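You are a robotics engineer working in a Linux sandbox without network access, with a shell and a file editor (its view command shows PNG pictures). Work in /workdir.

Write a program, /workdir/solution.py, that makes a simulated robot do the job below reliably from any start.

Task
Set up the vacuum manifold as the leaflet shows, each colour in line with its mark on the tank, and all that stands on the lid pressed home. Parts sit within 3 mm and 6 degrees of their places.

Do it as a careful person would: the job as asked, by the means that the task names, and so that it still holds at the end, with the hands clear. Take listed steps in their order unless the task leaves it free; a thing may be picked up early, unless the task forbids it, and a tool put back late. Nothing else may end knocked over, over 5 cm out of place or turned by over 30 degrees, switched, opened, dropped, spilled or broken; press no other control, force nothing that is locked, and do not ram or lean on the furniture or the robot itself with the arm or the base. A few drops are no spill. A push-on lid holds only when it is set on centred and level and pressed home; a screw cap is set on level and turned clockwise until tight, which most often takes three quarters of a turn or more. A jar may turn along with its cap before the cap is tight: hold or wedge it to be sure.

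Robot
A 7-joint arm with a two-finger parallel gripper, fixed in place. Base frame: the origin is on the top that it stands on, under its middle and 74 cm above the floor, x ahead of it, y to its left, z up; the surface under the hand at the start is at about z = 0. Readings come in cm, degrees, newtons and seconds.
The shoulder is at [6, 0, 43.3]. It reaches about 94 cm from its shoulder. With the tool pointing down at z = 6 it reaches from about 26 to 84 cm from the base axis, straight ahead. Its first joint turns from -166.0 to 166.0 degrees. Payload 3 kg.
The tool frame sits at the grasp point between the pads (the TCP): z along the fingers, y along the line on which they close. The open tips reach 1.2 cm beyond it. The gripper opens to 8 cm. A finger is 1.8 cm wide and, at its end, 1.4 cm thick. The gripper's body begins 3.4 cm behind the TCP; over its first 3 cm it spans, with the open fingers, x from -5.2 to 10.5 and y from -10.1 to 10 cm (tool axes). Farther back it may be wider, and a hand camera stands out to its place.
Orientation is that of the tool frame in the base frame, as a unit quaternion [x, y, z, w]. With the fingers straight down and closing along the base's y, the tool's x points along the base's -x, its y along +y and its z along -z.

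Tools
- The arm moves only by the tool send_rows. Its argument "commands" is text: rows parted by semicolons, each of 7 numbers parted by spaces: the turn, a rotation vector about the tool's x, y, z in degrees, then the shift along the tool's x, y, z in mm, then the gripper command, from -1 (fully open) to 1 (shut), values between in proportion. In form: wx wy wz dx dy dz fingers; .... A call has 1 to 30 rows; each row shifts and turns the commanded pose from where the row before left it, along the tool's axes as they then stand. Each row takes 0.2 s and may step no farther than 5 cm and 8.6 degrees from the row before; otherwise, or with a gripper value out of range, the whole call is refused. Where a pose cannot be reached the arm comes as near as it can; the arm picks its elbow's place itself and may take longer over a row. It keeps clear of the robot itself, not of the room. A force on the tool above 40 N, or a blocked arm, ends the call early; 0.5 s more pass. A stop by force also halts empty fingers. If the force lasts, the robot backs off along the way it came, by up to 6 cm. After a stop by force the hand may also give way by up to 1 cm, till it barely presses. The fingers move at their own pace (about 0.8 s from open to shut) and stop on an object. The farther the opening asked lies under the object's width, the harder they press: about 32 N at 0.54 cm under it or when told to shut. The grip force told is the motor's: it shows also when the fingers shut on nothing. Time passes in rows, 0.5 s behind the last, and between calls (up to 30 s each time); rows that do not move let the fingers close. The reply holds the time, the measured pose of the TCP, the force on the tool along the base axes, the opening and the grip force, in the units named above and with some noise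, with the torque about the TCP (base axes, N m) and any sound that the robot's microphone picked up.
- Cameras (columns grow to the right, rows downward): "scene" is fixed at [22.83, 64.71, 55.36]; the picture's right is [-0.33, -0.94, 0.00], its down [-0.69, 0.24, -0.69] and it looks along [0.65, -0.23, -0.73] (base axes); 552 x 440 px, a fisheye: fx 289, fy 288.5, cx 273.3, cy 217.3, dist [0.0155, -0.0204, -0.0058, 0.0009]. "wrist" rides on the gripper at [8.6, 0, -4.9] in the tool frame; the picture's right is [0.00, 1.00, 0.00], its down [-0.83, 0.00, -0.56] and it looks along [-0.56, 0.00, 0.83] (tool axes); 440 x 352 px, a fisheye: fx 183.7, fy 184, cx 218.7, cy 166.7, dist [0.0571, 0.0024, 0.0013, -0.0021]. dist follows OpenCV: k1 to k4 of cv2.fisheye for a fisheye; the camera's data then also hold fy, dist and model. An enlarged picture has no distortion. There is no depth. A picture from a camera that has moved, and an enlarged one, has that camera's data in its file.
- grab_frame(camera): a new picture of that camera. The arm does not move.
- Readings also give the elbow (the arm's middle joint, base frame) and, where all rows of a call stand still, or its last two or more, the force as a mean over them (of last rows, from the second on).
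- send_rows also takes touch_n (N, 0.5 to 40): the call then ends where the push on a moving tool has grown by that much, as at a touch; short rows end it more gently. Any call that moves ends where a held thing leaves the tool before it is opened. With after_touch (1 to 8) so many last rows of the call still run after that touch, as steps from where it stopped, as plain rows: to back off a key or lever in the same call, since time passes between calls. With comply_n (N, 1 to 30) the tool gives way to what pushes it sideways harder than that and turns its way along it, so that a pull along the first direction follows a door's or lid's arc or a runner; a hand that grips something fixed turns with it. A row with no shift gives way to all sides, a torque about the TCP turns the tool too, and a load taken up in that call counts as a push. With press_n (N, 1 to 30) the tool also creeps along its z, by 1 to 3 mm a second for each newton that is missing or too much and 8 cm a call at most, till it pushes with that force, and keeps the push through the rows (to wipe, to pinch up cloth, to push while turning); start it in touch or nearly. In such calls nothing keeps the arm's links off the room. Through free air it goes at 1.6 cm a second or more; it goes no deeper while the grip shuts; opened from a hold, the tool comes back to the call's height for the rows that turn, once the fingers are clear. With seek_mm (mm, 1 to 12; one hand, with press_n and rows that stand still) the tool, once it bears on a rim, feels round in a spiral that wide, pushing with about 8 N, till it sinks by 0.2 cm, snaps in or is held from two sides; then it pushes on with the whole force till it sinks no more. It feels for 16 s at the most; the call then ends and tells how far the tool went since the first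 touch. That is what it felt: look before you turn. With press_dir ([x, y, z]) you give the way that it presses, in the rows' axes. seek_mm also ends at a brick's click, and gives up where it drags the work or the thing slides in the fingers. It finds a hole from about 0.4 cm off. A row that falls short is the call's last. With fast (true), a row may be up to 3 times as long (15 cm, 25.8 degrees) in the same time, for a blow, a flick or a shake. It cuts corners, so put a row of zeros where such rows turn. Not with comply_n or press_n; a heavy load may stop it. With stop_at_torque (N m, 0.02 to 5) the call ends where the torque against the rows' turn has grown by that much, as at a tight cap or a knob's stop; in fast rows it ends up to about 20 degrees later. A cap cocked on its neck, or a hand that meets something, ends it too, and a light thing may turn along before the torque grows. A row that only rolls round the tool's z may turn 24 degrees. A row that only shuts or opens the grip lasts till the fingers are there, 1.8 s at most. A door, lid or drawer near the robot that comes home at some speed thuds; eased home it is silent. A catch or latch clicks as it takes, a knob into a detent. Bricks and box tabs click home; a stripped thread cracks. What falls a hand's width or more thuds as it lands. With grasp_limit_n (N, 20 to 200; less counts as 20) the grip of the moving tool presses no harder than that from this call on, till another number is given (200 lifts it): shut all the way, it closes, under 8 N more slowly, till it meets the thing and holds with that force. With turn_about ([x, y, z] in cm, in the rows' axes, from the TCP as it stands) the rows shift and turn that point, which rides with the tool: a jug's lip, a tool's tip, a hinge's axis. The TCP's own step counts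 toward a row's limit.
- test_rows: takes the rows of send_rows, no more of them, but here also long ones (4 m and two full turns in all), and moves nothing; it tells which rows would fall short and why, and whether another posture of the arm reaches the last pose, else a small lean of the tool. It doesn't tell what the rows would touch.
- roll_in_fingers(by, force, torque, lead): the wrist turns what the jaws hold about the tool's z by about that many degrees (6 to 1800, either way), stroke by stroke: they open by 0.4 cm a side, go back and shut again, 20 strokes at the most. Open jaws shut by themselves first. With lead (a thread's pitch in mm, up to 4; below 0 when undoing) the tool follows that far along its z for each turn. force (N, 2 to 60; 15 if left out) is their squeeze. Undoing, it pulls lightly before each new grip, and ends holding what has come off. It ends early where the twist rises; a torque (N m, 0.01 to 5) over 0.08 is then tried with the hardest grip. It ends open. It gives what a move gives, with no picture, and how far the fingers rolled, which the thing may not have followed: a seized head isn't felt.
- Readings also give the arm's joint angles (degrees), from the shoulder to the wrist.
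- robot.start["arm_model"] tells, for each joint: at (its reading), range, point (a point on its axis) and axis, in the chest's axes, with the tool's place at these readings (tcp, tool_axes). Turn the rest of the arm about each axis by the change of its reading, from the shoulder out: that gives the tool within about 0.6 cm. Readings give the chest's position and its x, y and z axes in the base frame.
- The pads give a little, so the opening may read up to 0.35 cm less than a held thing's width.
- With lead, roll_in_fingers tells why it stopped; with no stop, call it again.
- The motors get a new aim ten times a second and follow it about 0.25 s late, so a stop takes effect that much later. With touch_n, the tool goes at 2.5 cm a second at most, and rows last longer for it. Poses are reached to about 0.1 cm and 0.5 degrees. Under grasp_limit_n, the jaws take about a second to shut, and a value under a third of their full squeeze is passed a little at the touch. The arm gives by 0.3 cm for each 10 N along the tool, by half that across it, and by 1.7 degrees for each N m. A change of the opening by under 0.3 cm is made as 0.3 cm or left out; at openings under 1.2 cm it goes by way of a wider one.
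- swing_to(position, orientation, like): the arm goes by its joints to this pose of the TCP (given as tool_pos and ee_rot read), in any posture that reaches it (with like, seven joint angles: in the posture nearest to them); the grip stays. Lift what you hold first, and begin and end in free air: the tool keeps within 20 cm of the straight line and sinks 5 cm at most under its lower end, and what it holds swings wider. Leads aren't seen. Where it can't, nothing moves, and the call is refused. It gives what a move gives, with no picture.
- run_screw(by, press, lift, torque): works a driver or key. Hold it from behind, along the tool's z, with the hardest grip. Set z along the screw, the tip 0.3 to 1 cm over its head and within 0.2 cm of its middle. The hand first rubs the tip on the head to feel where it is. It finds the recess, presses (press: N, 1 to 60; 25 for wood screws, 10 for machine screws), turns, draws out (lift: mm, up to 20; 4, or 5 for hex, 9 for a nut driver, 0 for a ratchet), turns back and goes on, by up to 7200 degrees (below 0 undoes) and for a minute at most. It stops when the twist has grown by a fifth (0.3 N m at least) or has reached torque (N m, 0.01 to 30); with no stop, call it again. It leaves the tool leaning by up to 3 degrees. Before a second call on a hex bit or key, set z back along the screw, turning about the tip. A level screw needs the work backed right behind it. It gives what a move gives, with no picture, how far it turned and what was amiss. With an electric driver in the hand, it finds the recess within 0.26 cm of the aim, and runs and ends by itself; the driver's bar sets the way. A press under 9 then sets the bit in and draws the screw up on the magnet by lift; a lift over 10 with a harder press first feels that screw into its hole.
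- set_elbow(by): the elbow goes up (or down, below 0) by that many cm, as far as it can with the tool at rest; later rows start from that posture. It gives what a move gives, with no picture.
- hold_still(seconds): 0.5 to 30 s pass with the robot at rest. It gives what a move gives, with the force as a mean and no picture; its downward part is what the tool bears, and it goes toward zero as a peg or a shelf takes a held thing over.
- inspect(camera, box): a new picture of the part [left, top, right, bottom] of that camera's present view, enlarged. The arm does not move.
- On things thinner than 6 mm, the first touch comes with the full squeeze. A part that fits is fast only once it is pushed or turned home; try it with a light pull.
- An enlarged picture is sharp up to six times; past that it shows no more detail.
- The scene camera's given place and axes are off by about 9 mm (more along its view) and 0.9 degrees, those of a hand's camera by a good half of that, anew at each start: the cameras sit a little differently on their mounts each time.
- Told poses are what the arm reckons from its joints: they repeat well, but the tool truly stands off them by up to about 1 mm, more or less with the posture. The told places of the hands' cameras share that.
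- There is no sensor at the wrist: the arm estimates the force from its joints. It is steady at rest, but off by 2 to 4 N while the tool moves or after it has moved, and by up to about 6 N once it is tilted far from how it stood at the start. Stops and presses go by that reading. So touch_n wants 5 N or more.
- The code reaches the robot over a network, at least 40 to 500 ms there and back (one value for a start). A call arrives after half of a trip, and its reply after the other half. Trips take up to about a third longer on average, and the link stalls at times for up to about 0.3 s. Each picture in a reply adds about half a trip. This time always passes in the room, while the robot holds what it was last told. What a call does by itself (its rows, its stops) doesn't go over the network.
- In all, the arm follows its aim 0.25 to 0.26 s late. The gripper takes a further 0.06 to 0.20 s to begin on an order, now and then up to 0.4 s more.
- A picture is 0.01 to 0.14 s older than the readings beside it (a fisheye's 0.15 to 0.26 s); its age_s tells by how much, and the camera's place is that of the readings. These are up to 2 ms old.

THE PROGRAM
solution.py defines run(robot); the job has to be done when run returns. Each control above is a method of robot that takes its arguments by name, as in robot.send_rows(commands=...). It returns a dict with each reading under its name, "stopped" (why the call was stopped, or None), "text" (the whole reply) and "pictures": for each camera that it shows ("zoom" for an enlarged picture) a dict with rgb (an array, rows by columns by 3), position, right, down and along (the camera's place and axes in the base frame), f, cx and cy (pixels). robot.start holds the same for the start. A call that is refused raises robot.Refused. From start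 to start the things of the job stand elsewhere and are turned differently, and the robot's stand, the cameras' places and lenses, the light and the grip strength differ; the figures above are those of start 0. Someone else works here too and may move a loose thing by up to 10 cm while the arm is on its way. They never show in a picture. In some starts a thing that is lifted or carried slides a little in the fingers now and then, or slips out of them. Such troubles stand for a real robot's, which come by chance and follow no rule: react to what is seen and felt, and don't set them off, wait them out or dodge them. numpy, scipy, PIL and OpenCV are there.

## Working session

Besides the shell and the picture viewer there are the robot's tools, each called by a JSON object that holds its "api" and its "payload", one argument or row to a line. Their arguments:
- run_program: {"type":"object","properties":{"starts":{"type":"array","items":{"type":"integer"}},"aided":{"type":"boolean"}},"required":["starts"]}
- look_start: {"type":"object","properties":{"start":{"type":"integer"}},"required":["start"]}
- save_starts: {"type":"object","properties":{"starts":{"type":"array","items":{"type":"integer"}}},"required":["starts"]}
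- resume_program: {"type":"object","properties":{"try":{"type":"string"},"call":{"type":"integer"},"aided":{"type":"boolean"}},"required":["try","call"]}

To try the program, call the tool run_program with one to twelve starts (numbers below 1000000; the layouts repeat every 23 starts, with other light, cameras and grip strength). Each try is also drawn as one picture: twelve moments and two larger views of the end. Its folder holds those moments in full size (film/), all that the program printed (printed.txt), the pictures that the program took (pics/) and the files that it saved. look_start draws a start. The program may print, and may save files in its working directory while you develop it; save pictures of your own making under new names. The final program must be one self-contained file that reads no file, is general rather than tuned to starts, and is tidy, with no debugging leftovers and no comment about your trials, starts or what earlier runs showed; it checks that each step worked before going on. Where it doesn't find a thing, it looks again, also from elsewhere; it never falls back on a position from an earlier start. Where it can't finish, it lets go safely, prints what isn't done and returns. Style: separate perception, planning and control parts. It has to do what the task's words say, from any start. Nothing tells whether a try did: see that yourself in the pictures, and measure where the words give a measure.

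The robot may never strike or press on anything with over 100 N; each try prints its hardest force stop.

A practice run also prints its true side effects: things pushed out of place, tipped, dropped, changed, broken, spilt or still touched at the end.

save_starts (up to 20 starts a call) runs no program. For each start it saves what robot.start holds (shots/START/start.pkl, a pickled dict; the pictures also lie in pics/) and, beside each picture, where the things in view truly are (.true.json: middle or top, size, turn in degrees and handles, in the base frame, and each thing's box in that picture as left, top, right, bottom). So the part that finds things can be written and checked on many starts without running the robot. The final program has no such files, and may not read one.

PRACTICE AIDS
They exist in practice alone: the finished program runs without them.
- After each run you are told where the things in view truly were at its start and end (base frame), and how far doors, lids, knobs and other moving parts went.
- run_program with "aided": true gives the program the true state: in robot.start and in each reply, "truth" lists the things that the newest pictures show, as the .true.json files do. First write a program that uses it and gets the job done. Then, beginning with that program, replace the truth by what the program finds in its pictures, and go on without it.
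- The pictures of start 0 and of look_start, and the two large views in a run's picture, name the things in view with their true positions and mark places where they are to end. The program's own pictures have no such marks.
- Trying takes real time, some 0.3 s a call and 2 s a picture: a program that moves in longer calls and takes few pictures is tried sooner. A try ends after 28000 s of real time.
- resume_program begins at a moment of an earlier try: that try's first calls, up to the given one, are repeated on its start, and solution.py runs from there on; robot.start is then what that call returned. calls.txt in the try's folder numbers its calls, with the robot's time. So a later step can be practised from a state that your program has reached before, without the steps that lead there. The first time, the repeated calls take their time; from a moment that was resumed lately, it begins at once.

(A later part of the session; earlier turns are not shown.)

```bash
cd /workdir; sed -n 1,300p src/f_job.py
```

```text
# ======================================================================================
# Looking round: where to put the camera, and what its pictures say of the bench
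# ======================================================================================

SLIDES = np.arange(-0.14, 1.7, 0.07)  # how far a held thing may have slid down


class Lookout:
    """Finds the things on the bench and keeps their places up to date."""

    def __init__(self, pilot, eye, bench):
        self.pilot, self.arm, self.eye, self.bench = pilot, pilot.arm, eye, bench
        self.tank_from_above = None  # the tank's pose as it was measured with the hand empty
        self.looks = None  # where the camera saw the held part when its seat was last known

    def overviews(self, near):
        """Brings the camera high over a place, then elsewhere, but never far from the tank."""
        radius, azimuth = to_polar(near)[:2]
        middle = azimuth if self.bench.tank.pose is None else to_polar(self.bench.tank.pose)[1]
        middle = np.clip(middle, -70, 70)
        first = np.clip(radius, 46, 66), np.clip(azimuth - middle, -22, 22)
        for reach, turn in (first, (52, 22), (52, -22), (42, 0), (66, 0)):
            self.pilot.go_to(from_polar(reach, middle + turn, 40, 0, -20))
            yield

    def candidates(self, thing, near, base=0.0):
        """Places where a flat thing seems to stand, each with an enlarged picture of it."""
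        family = self.bench.family(thing.root())
        for _ in self.overviews(near):
            picture, hiding = self.eye.wide(), self.bench.blocks(family)
            for pose, fit in self.eye.search(picture, thing.outline, thing.level, hiding,
                                             np.r_[picture.told[:2, 3], base], 50, 6):
                taken = [other.pose for other in self.bench.things
                         if other.holder is None and other.pose is not None and other not in family]
                if fit.support < 0.3 or any(np.linalg.norm((pose - other)[:2, 3]) < 7
                                            for other in taken):
                    continue
                closer = self.eye.zoom(thing.corners(pose))
                pose, fit = self.eye.fit([closer], thing.outline, pose, hiding + thing.blocks(pose),
                                         [2, 2, 0.3, 0.02, 0.02, 5], 0.6)
                if fit.support > 0.55 and (thing.kind is None or abs(pose[2, 3] - base) < 0.6):
                    yield pose, closer
        raise Stuck(f"the {thing.name} is nowhere to be seen")

    def survey(self):
        """Finds all the things afresh."""
        bench = self.bench
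        bench.forget()
        self.arm.follow(way_round_mast(self.arm.aim, self.arm.elbow)
                        or [at_height(self.arm.aim, 40)])
        for pose, _ in self.candidates(bench.tank, self.arm.aim):
            bench.tank.put(at_height(pose, 0))
            if self.study_tank():
                break
        self.tank_from_above = bench.tank.pose
        for thing in (bench.lid, bench.carrier):
            thing.put(at_height(next(self.candidates(thing, bench.tank.pose))[0], 0))
        plans = dict(TRAY_PLANS)
        for pose, closer in self.candidates(make_tray(), bench.tank.pose):
            self.read_tray(at_height(pose, 0), closer, plans)
            if not plans:
                break

    def study_tank(self):
        """Calibrates the camera on the tank's rim and reads which way round its marks run."""
        tank, pictures = self.bench.tank, []
        azimuth = to_polar(tank.pose)[1]
        lengthwise = azimuth + wrapped(2 * (yaw_of(tank.pose) - azimuth)) / 2
        for turn, back in ((0, 0), (-70, 5), (70, 5)):
            hand = hand_pose([*tank.pose[:2, 3], HIGHWAY], lengthwise + turn) @ shift(x=back)
            if reachable(hand):
                self.pilot.go_to(hand)
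                pictures.append(self.eye.zoom(tank.corners()))
        if not self.eye.calibrate(pictures, tank):
            return False
        patch = np.array([[x, -4.0, MARK_HEIGHT + z] for x in (-0.6, 0, 0.6) for z in (-0.2, 0.2)])
        for pose, picture in itertools.product((tank.pose, tank.pose @ shift(yaw=180)), pictures):
            camera = self.eye.camera(picture)
            if (invert(pose) @ camera)[1, 3] < -8 and all(
                    colour_shares(picture, camera, apply(pose @ shift(x), patch))[colour] > 0.4
                    for colour, x in STATIONS.items()):
                tank.put(pose)
                return True
        return False

    def read_colours(self, picture, kind, poses):
        """The colours of four parts that stand at the poses, and how plainly they show."""
        camera, shares = self.eye.camera(picture), []
        for pose in poses:
            x, y, _ = apply(invert(pose), camera[:3, 3])
            x, y = np.array([x, y]) * kind.width / 2 / np.hypot(x, y)
            band = [[x, y, z] for z in np.linspace(*COLOURED_BANDS[kind], 8)]
            shares.append(colour_shares(picture, camera, apply(pose, band)))
        totals = sorted((sum(share[colour] for share, colour in zip(shares, order)), order)
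                        for order in itertools.permutations(HUES))
        return totals[-1][1], totals[-1][0] - totals[-2][0]

    def read_tray(self, pose, picture, plans):
        """Tells by its parts which tray this is and which way round, and notes them."""
        for name, turned in itertools.product(plans, (pose, pose @ shift(yaw=180))):
            tray, parts, plainness = make_tray(), [], []
            tray.name = name
            tray.put(turned)
            for kind, seats in plans[name].items():
                colours = [None] * len(seats)
                if kind in COLOURED_BANDS:
                    colours, plain = self.read_colours(picture, kind, [turned @ s for s in seats])
                    plainness.append(plain)
                for seat, colour in zip(seats, colours):
                    parts.append(make_part(kind, colour))
                    parts[-1].holder, parts[-1].seat = tray, seat
            if min(plainness) < 0.5:
                continue
            self.bench.things += [tray, *parts]
            turned, fit = self.eye.fit([picture], self.bench.outline(tray), turned,
                                       self.bench.blocks(), [0.3, 0.3, 0.08, 0.01, 0.01, 1], 0.2)
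            if fit.support > 0.55:
                tray.put(turned)
                del plans[name]
                return
            del self.bench.things[-1 - len(parts):]

    def look_from_sides(self, points, heading):
        """Two slanting pictures of some points, from the right and the left of a heading."""
        pictures = []
        for side in (-90, 90):
            self.pilot.go_to(overhead(points.mean(0), heading + side, 10))
            pictures.append(self.eye.zoom(points))
        return pictures

    def find(self, thing, seats):
        """Finds a lost thing again: first in such of the seats as are near, then anywhere."""
        last = thing.holder, thing.seat
        for holder, seat in seats:
            if holder is None or np.linalg.norm((holder.pose @ seat - thing.pose)[:2, 3]) > 12:
                continue
            region = Block(holder.pose @ seat @ shift(z=3), [6 if thing.small else 12, 6, 3])
            pictures = self.look_from_sides(region.corners(), yaw_of(self.bench.tank.pose))
            if thing.small:
                self.locate(holder.landmark(), pictures, 0.8)
            thing.holder, thing.seat, thing.toppled = holder, seat, False
            if self.stands_right(thing, pictures):
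                return
            thing.holder, thing.seat = last
        if thing.small:
            self.find_fallen(thing)
        else:
            self.find_moved(thing)

    def find_moved(self, thing):
        """Searches the table for something large, along with all that it bears."""
        bench, root = self.bench, thing.root()
        root.put(at_height(shift(*root.pose[:3, 3], yaw_of(root.pose)), 0))
        mark = bench.lid if bench.lid.holder is root else root
        before = mark.pose
        pose, _ = next(self.candidates(mark, before, before[2, 3]))
        if mark.kind is None and abs(wrapped(yaw_of(pose) - yaw_of(before))) > 90:
            pose = pose @ shift(yaw=180)
        mark.seen_at(at_height(pose, before[2, 3]))

    def find_fallen(self, part):
        """Searches the table and the trays round the place where a small part was lost."""
        near, others = part.pose, self.bench.blocks([part])
        for _ in self.overviews(near):
            guesses = []
            for offset in ((0, 0), *itertools.product((-13, 13), repeat=2)):
                centre = near[:2, 3] + offset
                picture = self.eye.zoom_at([*centre, 0], 11)
                for posture, base in itertools.product(postures(part), (0, TRAY_TOP)):
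                    guesses += [(fit.support * fit.count, posture, pose) for pose, fit
                                in self.eye.search(picture, posture.outline, posture.level,
                                                   others, np.r_[centre, base], 11, 3)]
            tried = []
            for score, posture, pose in sorted(guesses, key=lambda guess: -guess[0]):
                place = pose[:3, 3]
                if score < 18 or any(np.linalg.norm(place - old) < 1 for old in tried):
                    continue
                tried.append(place)
                if len(tried) <= 4 and self.confirm(part, posture, pose, others):
                    return
        raise Stuck(f"the {part.name} has fallen and is nowhere to be seen")

    def confirm(self, part, posture, pose, others):
        """Looks from two sides at where a part seems to lie or to lean; notes it if it does."""
        pictures = self.look_from_sides(part.corners(pose @ posture.part_pose), yaw_of(pose))
        results = []
        for turn, pitch in itertools.product((0, 180), (0, -15, 20, 45)):
            guess = pose @ shift(yaw=turn) @ nudge([0, 0, abs(pitch) / 80, 0, -pitch, 0])
            for _ in range(2):
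                guess, fit = self.eye.fit(pictures, posture.outline, guess, others,
                                          [1, 1, 1, 0.01, 10, 10], 0.7)
            results.append((guess @ posture.part_pose, fit))
        pose, fit = max(results, key=lambda result: result[1].support * result[1].count)
        middle = apply(pose, [[0, 0, part.kind.height / 2]])
        found = fit.support > 0.43 and fit.count > 40 and clearance(middle, others) > 0.3
        if found:
            part.put(pose)
            part.toppled = tilt_of(pose) > 25
        return found

    def locate(self, thing, pictures, reach):
        """Notes where a large thing stands now; tells how far from where it was thought to be."""
        root = thing.root()
        root.put(at_height(root.pose, 0))
        spread = [1, 1, 0.08 if len(pictures) == 1 else 0.02, 0.01, 0.01, 3]
        pose, fit = self.eye.fit(pictures, self.bench.outline(thing), thing.pose,
                                 self.bench.blocks(), spread, reach)
        if fit.support < 0.42 or fit.count < 30:
            if len(pictures) == 1:
                raise Lost(thing)
            return self.locate(thing, pictures[1:], 2 * reach)
        moved = np.abs(thing.corners(pose) - thing.corners()).max()
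        thing.seen_at(pose)
        return moved

    def see_held(self, thing, seat, slides=SLIDES, tilts=(0,)):
        """Where a picture shows a held thing in the tool frame; it may have slid off its seat."""
        hand, outline, others = self.arm.pose, close_outline(thing), self.bench.blocks()
        turns = range(-30, 31) if thing.kind is LID else [0]
        poses = [hand @ nudge([0, 0, 0, 0, tilt, 0]) @ seat @ shift(0, 0, -by, turn)
                 for by, tilt, turn in itertools.product(slides, tilts, turns)]
        corners = thing.corners(hand @ seat)
        picture = self.eye.zoom(np.r_[corners, corners - [0, 0, SLIDES[-1]]])
        picture.riders = self.eye.hand_blocks()
        pose = self.eye.sweep(picture, outline.rims(), poses, others + picture.riders, 0.055)
        tilt, reach = (3, 0.2) if thing.small else (1, 0.35)
        fitted, fit = self.eye.fit([picture], outline, pose, others + thing.blocks(pose),
                                   [0.05, 0.04, 0.2, 0.3, tilt, 1], reach, hand)
        return invert(hand) @ (fitted if fit.support > 0.33 else pose)

    def note_grip(self, part):
        self.looks = self.see_held(part, part.seat, [0])

    def locate_held(self, thing, in_doubt=False):
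        """Notes how a thing has slid and tilted between the fingers.

        A small part is placed more exactly by its grip than by a picture of it, so only the
        change in its looks counts, and only if it has plainly slid or is in doubt.
        """
        if not thing.small:
            thing.seat = self.see_held(thing, thing.seat)
            return
        looks = self.see_held(thing, self.looks, tilts=range(-10, 11, 2) if in_doubt else [0])
        change = step_between(np.eye(4), looks @ invert(self.looks)) * [1, 0, 1, 0, 1, 0]
        if in_doubt or change[2] > 0.13:
            thing.seat, self.looks = nudge(change) @ thing.seat, looks

    def beside_tank(self, hand):
        """A pose on the highway, and two under it from which the load hides little of the tank."""
        tank, options = self.bench.tank, []
        rim = apply(tank.pose, tank.outline.rows[:, 0])
        for x, y, turn, z in itertools.product((0, -8, 8), (-16, -20, -24), range(-60, 61, 20),
                                               (HIGHWAY, 22)):
            aside = tank.pose @ shift(x, y, 0, turn) @ invert(tank.pose)
            views = [at_height(aside @ hand, height) for height in (HIGHWAY, z, z - 4)]
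            if all(map(reachable, views)):
                shown = min(self.eye.would_show(view, rim) for view in views[1:])
                options.append((shown + 0.01 * (y + z - abs(x)) - 0.004 * abs(turn), views))
        if not options:
            raise Stuck("the camera cannot be brought beside the tank")
        return max(options, key=lambda option: option[0])[1]

    def prefer_view_from_above(self):
        """Goes back to the better measure of the tank if it has not moved since."""
        tank = self.bench.tank
        if np.abs(tank.corners(self.tank_from_above) - tank.corners()).max() < 0.35:
            tank.put(self.tank_from_above)

    def stands_right(self, thing, pictures):
        """Whether the pictures show a thing on its seat, all the way down and level."""
        rise, lean = (0.15, 1.2) if thing.kind is LID else (0.5, 5.0)
        pose, fit = self.eye.fit(pictures, thing.outline, thing.pose, self.bench.blocks(),
                                 [0.25, 0.25, 0.3, 1.5, 1.5, 2], 0.5)
        off = step_between(thing.pose, pose)
        return (fit.support > 0.42 and fit.count > 24 * len(pictures) and np.hypot(*off[:2]) < 0.6
                and off[2] < rise and np.hypot(*off[3:5]) < lean)

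    def is_seated(self, thing):
        """Looks at a thing that has just been set down, and from two sides if in doubt."""
        return self.stands_right(thing, [self.eye.zoom(thing.corners())]) or self.stands_right(
            thing, self.look_from_sides(thing.corners(), yaw_of(self.bench.tank.pose)))

    def read_turn(self, thing):
        """Notes from above which way the lever or the needle of a part on the lid points."""
        lid, pointer = self.bench.lid, POINTERS[thing.kind]
        self.pilot.go_to(overhead(thing.pose[:3, 3] - 2.5 * lid.pose[:3, 1],
                                  heading_of(self.arm.aim)))
        self.locate(lid, [self.eye.zoom_at(thing.pose[:3, 3], 6)], 0.7)
        picture = self.eye.zoom(thing.corners())
        around = Outline().join(self.bench.outline(lid), invert(thing.seat))
        pose, _ = self.eye.fit([picture], around, thing.pose, self.bench.blocks(),
                               [0.2, 0.2, 0.05, 0.01, 0.01, 0.01], 0.15)
        body = thing.blocks(pose)[:1]
        turned = [pose @ shift(yaw=turn) for turn in range(0, 360, 2)]
        pose = self.eye.sweep(picture, pointer, turned, body, 0.04)
        pose, fit = self.eye.fit([picture], pointer, pose, body,
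                                 [0.04, 0.04, 0.03, 0.01, 0.01, 3], 0.06)
        if fit.support < 0.4:
            raise Lost(thing)
        thing.seat = thing.seat @ shift(yaw=yaw_of(invert(thing.pose) @ pose))
```

```bash
cd /workdir; sed -n 300,590p src/f_job.py
```

```text
        thing.seat = thing.seat @ shift(yaw=yaw_of(invert(thing.pose) @ pose))


# ======================================================================================
# The job
# ======================================================================================

ATTEMPTS = 8
Step = namedtuple("Step", "thing holder seat")


def leaflet_steps(bench):
    """What goes where, in the leaflet's order."""
    tank, carrier, lid = bench.tank, bench.carrier, bench.lid
    steps = [Step(carrier, tank, shift(z=TANK_FLOOR))]
    steps += [Step(*bench.parts(VIAL, colour), carrier, shift(x, 0, CARRIER_FLOOR))
              for colour, x in STATIONS.items()]
    steps.append(Step(lid, tank, shift(z=TANK_RIM - LID.entry)))
    steps.append(Step(*bench.parts(GAUGE), lid, shift(z=SOCKET_TOP - GAUGE.entry)))
    steps += [Step(stopper, lid, shift(x, 0, PORT_TOP - STOPPER.entry))
              for stopper, x in zip(bench.parts(STOPPER), END_PORTS)]
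    steps += [Step(*bench.parts(TAP, colour), lid, shift(x, 0, PORT_TOP - TAP.entry))
              for colour, x in STATIONS.items()]
    steps += [Step(*bench.parts(CARTRIDGE, colour), *bench.parts(TAP, colour),
                   shift(z=TAP.height - CARTRIDGE.entry)) for colour in STATIONS]
    return steps


class Job:
    """Takes each thing, puts it in its place and checks that it sits as it should."""

    def __init__(self, robot):
        self.arm, self.bench = Arm(robot), Bench()
        self.eye, self.planner = Eye(robot, self.arm, self.bench), Planner(self.bench)
        self.pilot = Pilot(self.arm, self.planner)
        self.lookout = Lookout(self.pilot, self.eye, self.bench)
        self.origin, self.way_back = (None, None), []
        self.snaps_due = 0
        self.missed = False

    def take(self, thing, target):
        """Grips a thing so that it can be brought to the target, and lifts it."""
        arm, kind = self.arm, thing.kind
        if kind is CARRIER and not self.planner.holds(thing, target, True):
            self.haul(thing)
        grasp, planned = self.planner.grasp(thing, target), thing.pose
        high = sum(pose[2, 3] > grasp.way_in[-1][2, 3] + 5.5 for pose in grasp.way_in)
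        arm.set_fingers(kind.width + OPENING_TO_TAKE)
        self.pilot.go_to(*grasp.way_in[:high])
        picture, landmark = self.eye.zoom_at(planned[:3, 3] + [0, 0, 2], 6), thing.landmark()
        if landmark and self.lookout.locate(landmark, [picture], 0.6) > 1.0:
            raise Trouble(f"the {thing.name} has been moved")
        moved = thing.pose @ invert(planned)
        if not arm.follow([moved @ pose for pose in grasp.way_in[high - 1:]], 0.5, touch=8):
            raise Trouble(f"the hand touched something on its way to the {thing.name}")
        if not arm.grip(kind.width):
            arm.open_to(kind.width + OPENING_TO_TAKE)
            raise Lost(thing)
        self.origin = thing.holder, thing.seat
        thing.put(thing.pose, arm)
        thing.seat[1, 3] = 0.0
        if thing.small and not thing.toppled:
            self.lookout.note_grip(thing)
        self.way_back = [moved @ pose for pose in grasp.way_out[::-1]] + [arm.pose]
        arm.follow(self.way_back[-2::-1], stride=3.0, ease_in=True)

    def put_back(self, thing):
        """Takes the held thing back the way it came, and lets go of it there."""
        self.pilot.go_to(self.way_back[0])
        self.arm.follow(self.way_back, stride=0.3, touch=8)
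        thing.holder, thing.seat = self.origin
        self.arm.open_to(thing.kind.width + OPENING_TO_TAKE)

    def haul(self, carrier):
        """Draws a carrier that stands too far off nearer, by its near end."""
        arm, (start, end) = self.arm, self.planner.haul(carrier)
        arm.set_fingers(8.0)
        self.pilot.go_to(at_height(start, HIGHWAY), raised(start, 6))
        if self.lookout.locate(carrier, [self.eye.zoom(carrier.corners())], 0.6) > 0.6:
            raise Trouble("the carrier has been moved")
        try:
            if not arm.follow([start], 0.5, touch=8) or not arm.grip(CARRIER_WIDTH):
                raise Trouble("the fingers did not get hold of the carrier's end")
            arm.follow([raised(start, 0.2), raised(end, 0.2), end], 0.5, touch=12)
            carrier.put(at_height(arm.pose @ invert(start) @ carrier.pose, 0))
        finally:
            arm.open_to(8.0)

    def bring_to_tank(self, thing, seat):
        """Looks at the tank past the held thing, then brings that over its seat in the tank."""
        tank, lookout = self.bench.tank, self.lookout
        before = tank.pose
        high, first, second = lookout.beside_tank(before @ seat @ invert(thing.seat))
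        self.pilot.go_to(high, first)
        pictures = [self.eye.zoom(tank.corners())]
        lookout.locate(tank, pictures, 0.8)
        lookout.locate_held(thing)
        self.arm.follow([tank.pose @ invert(before) @ second], rest=3)
        lookout.locate(tank, pictures + [self.eye.zoom(tank.corners())], 0.25)
        if not self.missed:
            lookout.prefer_view_from_above()
        home = tank.pose @ seat @ invert(thing.seat)
        self.arm.follow([at_height(home, 21), raised(home, thing.kind.entry + 1.8)], rest=3)
        lookout.locate_held(thing)

    def bring_to_seat(self, part, holder, seat):
        """Brings the held part over its seat, looking at both from above and from close by."""
        def home():
            return holder.pose @ seat @ invert(part.seat)

        landmark, before, view = holder.landmark(), holder.pose, view_from(home())
        region = Block(raised(before @ seat, part.kind.entry), [7, 7, 1]).corners()
        self.pilot.go_to(view)
        pictures = [self.eye.zoom(region)]
        self.lookout.locate(landmark, pictures, 0.8)
        if not part.toppled:
            self.lookout.locate_held(part, self.missed)
        self.arm.follow([holder.pose @ invert(before) @ view, at_height(home(), HIGHWAY),
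                         raised(home(), part.kind.entry + 1.2)], rest=3)
        self.lookout.locate(landmark, pictures + [self.eye.zoom(region)], 0.25)
        if not part.toppled:
            self.lookout.locate_held(part)

    def lower(self, thing, home):
        """Lowers the held thing gently into its seat, if need be by feel; True if it went in."""
        arm, kind = self.arm, thing.kind
        along_pads = shift(yaw=heading_of(home))[:3, 0]
        for probe in PROBES if thing.small else PROBES[:1]:
            above = shift(*probe * along_pads) @ raised(home, kind.entry + 0.4)
            arm.follow([above], stride=1.0, rest=1)
            arm.aim = above
            arm.follow([at_height(above, home[2, 3] - max(0.4, 0.05 * kind.push))],
                       stride=0.2 if kind.entry < 2 else 0.5, touch=kind.push)
            if kind.slack < (arm.pose - home)[2, 3] < kind.entry - 0.25:
                arm.press(kind.push + 3, 5)
            short = (arm.pose - home)[2, 3]
            passed_by = kind.snaps and short < -0.3
            if short < kind.slack + 0.1 and not passed_by:
                return True
            arm.follow([above], stride=1.0)
        return False

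    def let_go(self, kind):
        self.arm.open_to(kind.width + OPENING_TO_LEAVE)
        self.arm.follow([raised(self.arm.aim, 7)], ease_in=True, rest=2)

    def put(self, thing, holder, seat):
        """Sets the held thing into a seat and lets go. A round push fit is pressed home."""
        seat = invert(holder.pose) @ self.planner.place(thing, holder.pose @ seat)
        if thing.small:
            self.bring_to_seat(thing, holder, seat)
        else:
            self.bring_to_tank(thing, seat)
        home = holder.pose @ seat @ invert(thing.seat)
        is_in = self.lower(thing, home)
        if is_in and thing.kind.snaps and thing.kind not in POINTERS:
            is_in = self.arm.press_home(self.snaps_due)
        if not is_in:
            self.arm.follow([at_height(self.arm.aim, home[2, 3] + thing.kind.entry + 1.5)], 1.0)
            self.missed = True
            raise Trouble(f"the {thing.name} did not go in")
        thing.holder, thing.seat, thing.toppled = holder, seat, False
        self.let_go(thing.kind)

    def hover(self, thing, height, opening, turn=0.0):
        """Brings the upright hand over a part on the lid; tells its pose at that height."""
        in_thing = self.planner.upright(thing, height, opening, turn)
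        self.arm.set_fingers(opening)
        self.pilot.go_to(at_height(thing.pose @ in_thing, HIGHWAY))
        self.lookout.locate(self.bench.lid, [self.eye.zoom_at(thing.pose[:3, 3], 7)], 0.8)
        hand = thing.pose @ in_thing
        self.arm.follow([at_height(hand, HIGHWAY), raised(hand, 2.5)], rest=1)
        return hand

    def press_on(self, thing):
        """Presses a part home with the tips of the shut fingers."""
        hand = self.hover(thing, thing.kind.height + FINGER_TIP, 0.0)
        if self.arm.follow([raised(hand, -0.6)], stride=0.3, touch=7):
            raise Lost(thing)
        self.arm.press_home(self.snaps_due)
        self.arm.follow([raised(self.arm.aim, 5)], ease_in=True)

    def twist(self, thing, angle):
        """Turns a seated part about its axis, stroke by stroke."""
        arm, kind, strokes = self.arm, thing.kind, int(np.ceil(abs(angle) / 36))
        opening = kind.width + OPENING_TO_LEAVE
        hand = self.hover(thing, kind.grip, opening, angle / strokes)
        for _ in range(strokes):
            if not arm.follow([hand], stride=0.5, touch=8):
                raise Trouble(f"the hand touched something on its way to the {thing.name}")
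            try:
                if not arm.grip(kind.width):
                    raise Trouble(f"the fingers did not get hold of the {thing.name}")
                arm.follow([arm.aim @ shift(yaw=-angle / strokes)], rest=2)
            finally:
                arm.open_to(opening)
        thing.seat = thing.seat @ shift(yaw=angle)
        arm.follow([raised(arm.aim, 5)], ease_in=True)

    def settle(self, thing, seat):
        """Sees to it that a seated part points the right way, and that all parts are fast."""
        for twists_left in (3, 2, 1, 0) if thing.kind in POINTERS else ():
            self.lookout.read_turn(thing)
            angle = wrapped(yaw_of(seat) - yaw_of(thing.seat))
            if abs(angle) < (3 if twists_left else 6):
                break
            if not twists_left:
                raise Stuck(f"the {thing.name} does not turn to its place")
            self.twist(thing, angle)
        topmost = [part for part in self.bench.family(self.bench.lid)[1:]
                   if self.bench.family(part) == [part]]
        for part in sorted(topmost, key=lambda part: part is not thing):
            if self.arm.snaps < self.snaps_due:
                self.press_on(part)
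        if self.arm.snaps < self.snaps_due:
            raise Stuck(f"the {thing.name} has not snapped home")

    def move(self, thing, holder, seat):
        if thing.holder is not self.arm:
            self.take(thing, holder.pose @ seat)
        self.put(thing, holder, seat)

    def carry_out(self, thing, holder, seat):
        """Does one step of the leaflet, and goes on from where it stands after each trouble."""
        self.snaps_due = max(self.snaps_due, self.arm.snaps) + thing.kind.snaps
        self.missed, sits_wrong, lost = False, False, []
        home = thing.holder, thing.seat
        for _ in range(ATTEMPTS):
            try:
                if thing.holder is self.arm and not thing.small:
                    self.put_back(thing)
                while lost:
                    self.lookout.find(lost[-1], [(holder, seat), home] * (lost[-1] is thing))
                    lost.pop()
                if thing.kind is VIAL and thing.toppled:
                    self.move(thing, *home)
                if sits_wrong or thing.holder is not holder:
                    sits_wrong = False
                    self.move(thing, holder, seat)
                sits_wrong = not thing.kind.snaps and not self.lookout.is_seated(thing)
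                if sits_wrong:
                    raise Trouble(f"the {thing.name} does not sit right")
                return self.settle(thing, seat)
            except Trouble as trouble:
                print(f"Trying again, because {trouble}.")
                if isinstance(trouble, Dropped) and thing.holder is self.arm:
                    thing.put(thing.pose)
                    lost.append(thing)
                elif isinstance(trouble, Lost):
                    lost.append(trouble.thing)
        raise Stuck(f"the {thing.name} could not be put in its place")

    def survey(self):
        for _ in range(3):
            try:
                return self.lookout.survey()
            except Trouble as trouble:
                print(f"Looking again, because {trouble}.")
        raise Stuck("the bench could not be surveyed")

    def withdraw(self):
        """Gives up whatever the hand still holds, and takes the hand clear of the work."""
        for thing in self.bench.held():
            self.put_back(thing)
        self.pilot.go_to(at_height(self.arm.aim, 34))

    def run(self):
        """Does the job as far as it can be done, and says what is left."""
        problems, left = (Stuck, Trouble, self.arm.robot.Refused), None
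        try:
            self.survey()
            left = leaflet_steps(self.bench)
            while left:
                self.carry_out(*left[0])
                left.pop(0)
            print("The manifold is set up.")
        except problems as problem:
            names = "all parts" if left is None else ", ".join(step.thing.name for step in left)
            print(f"Stopped, because {problem}. Not in place: {names}.")
        try:
            self.withdraw()
        except problems as problem:
            print(f"The hand is not clear of the work, because {problem}.")


def run(robot):
    Job(robot).run()
```

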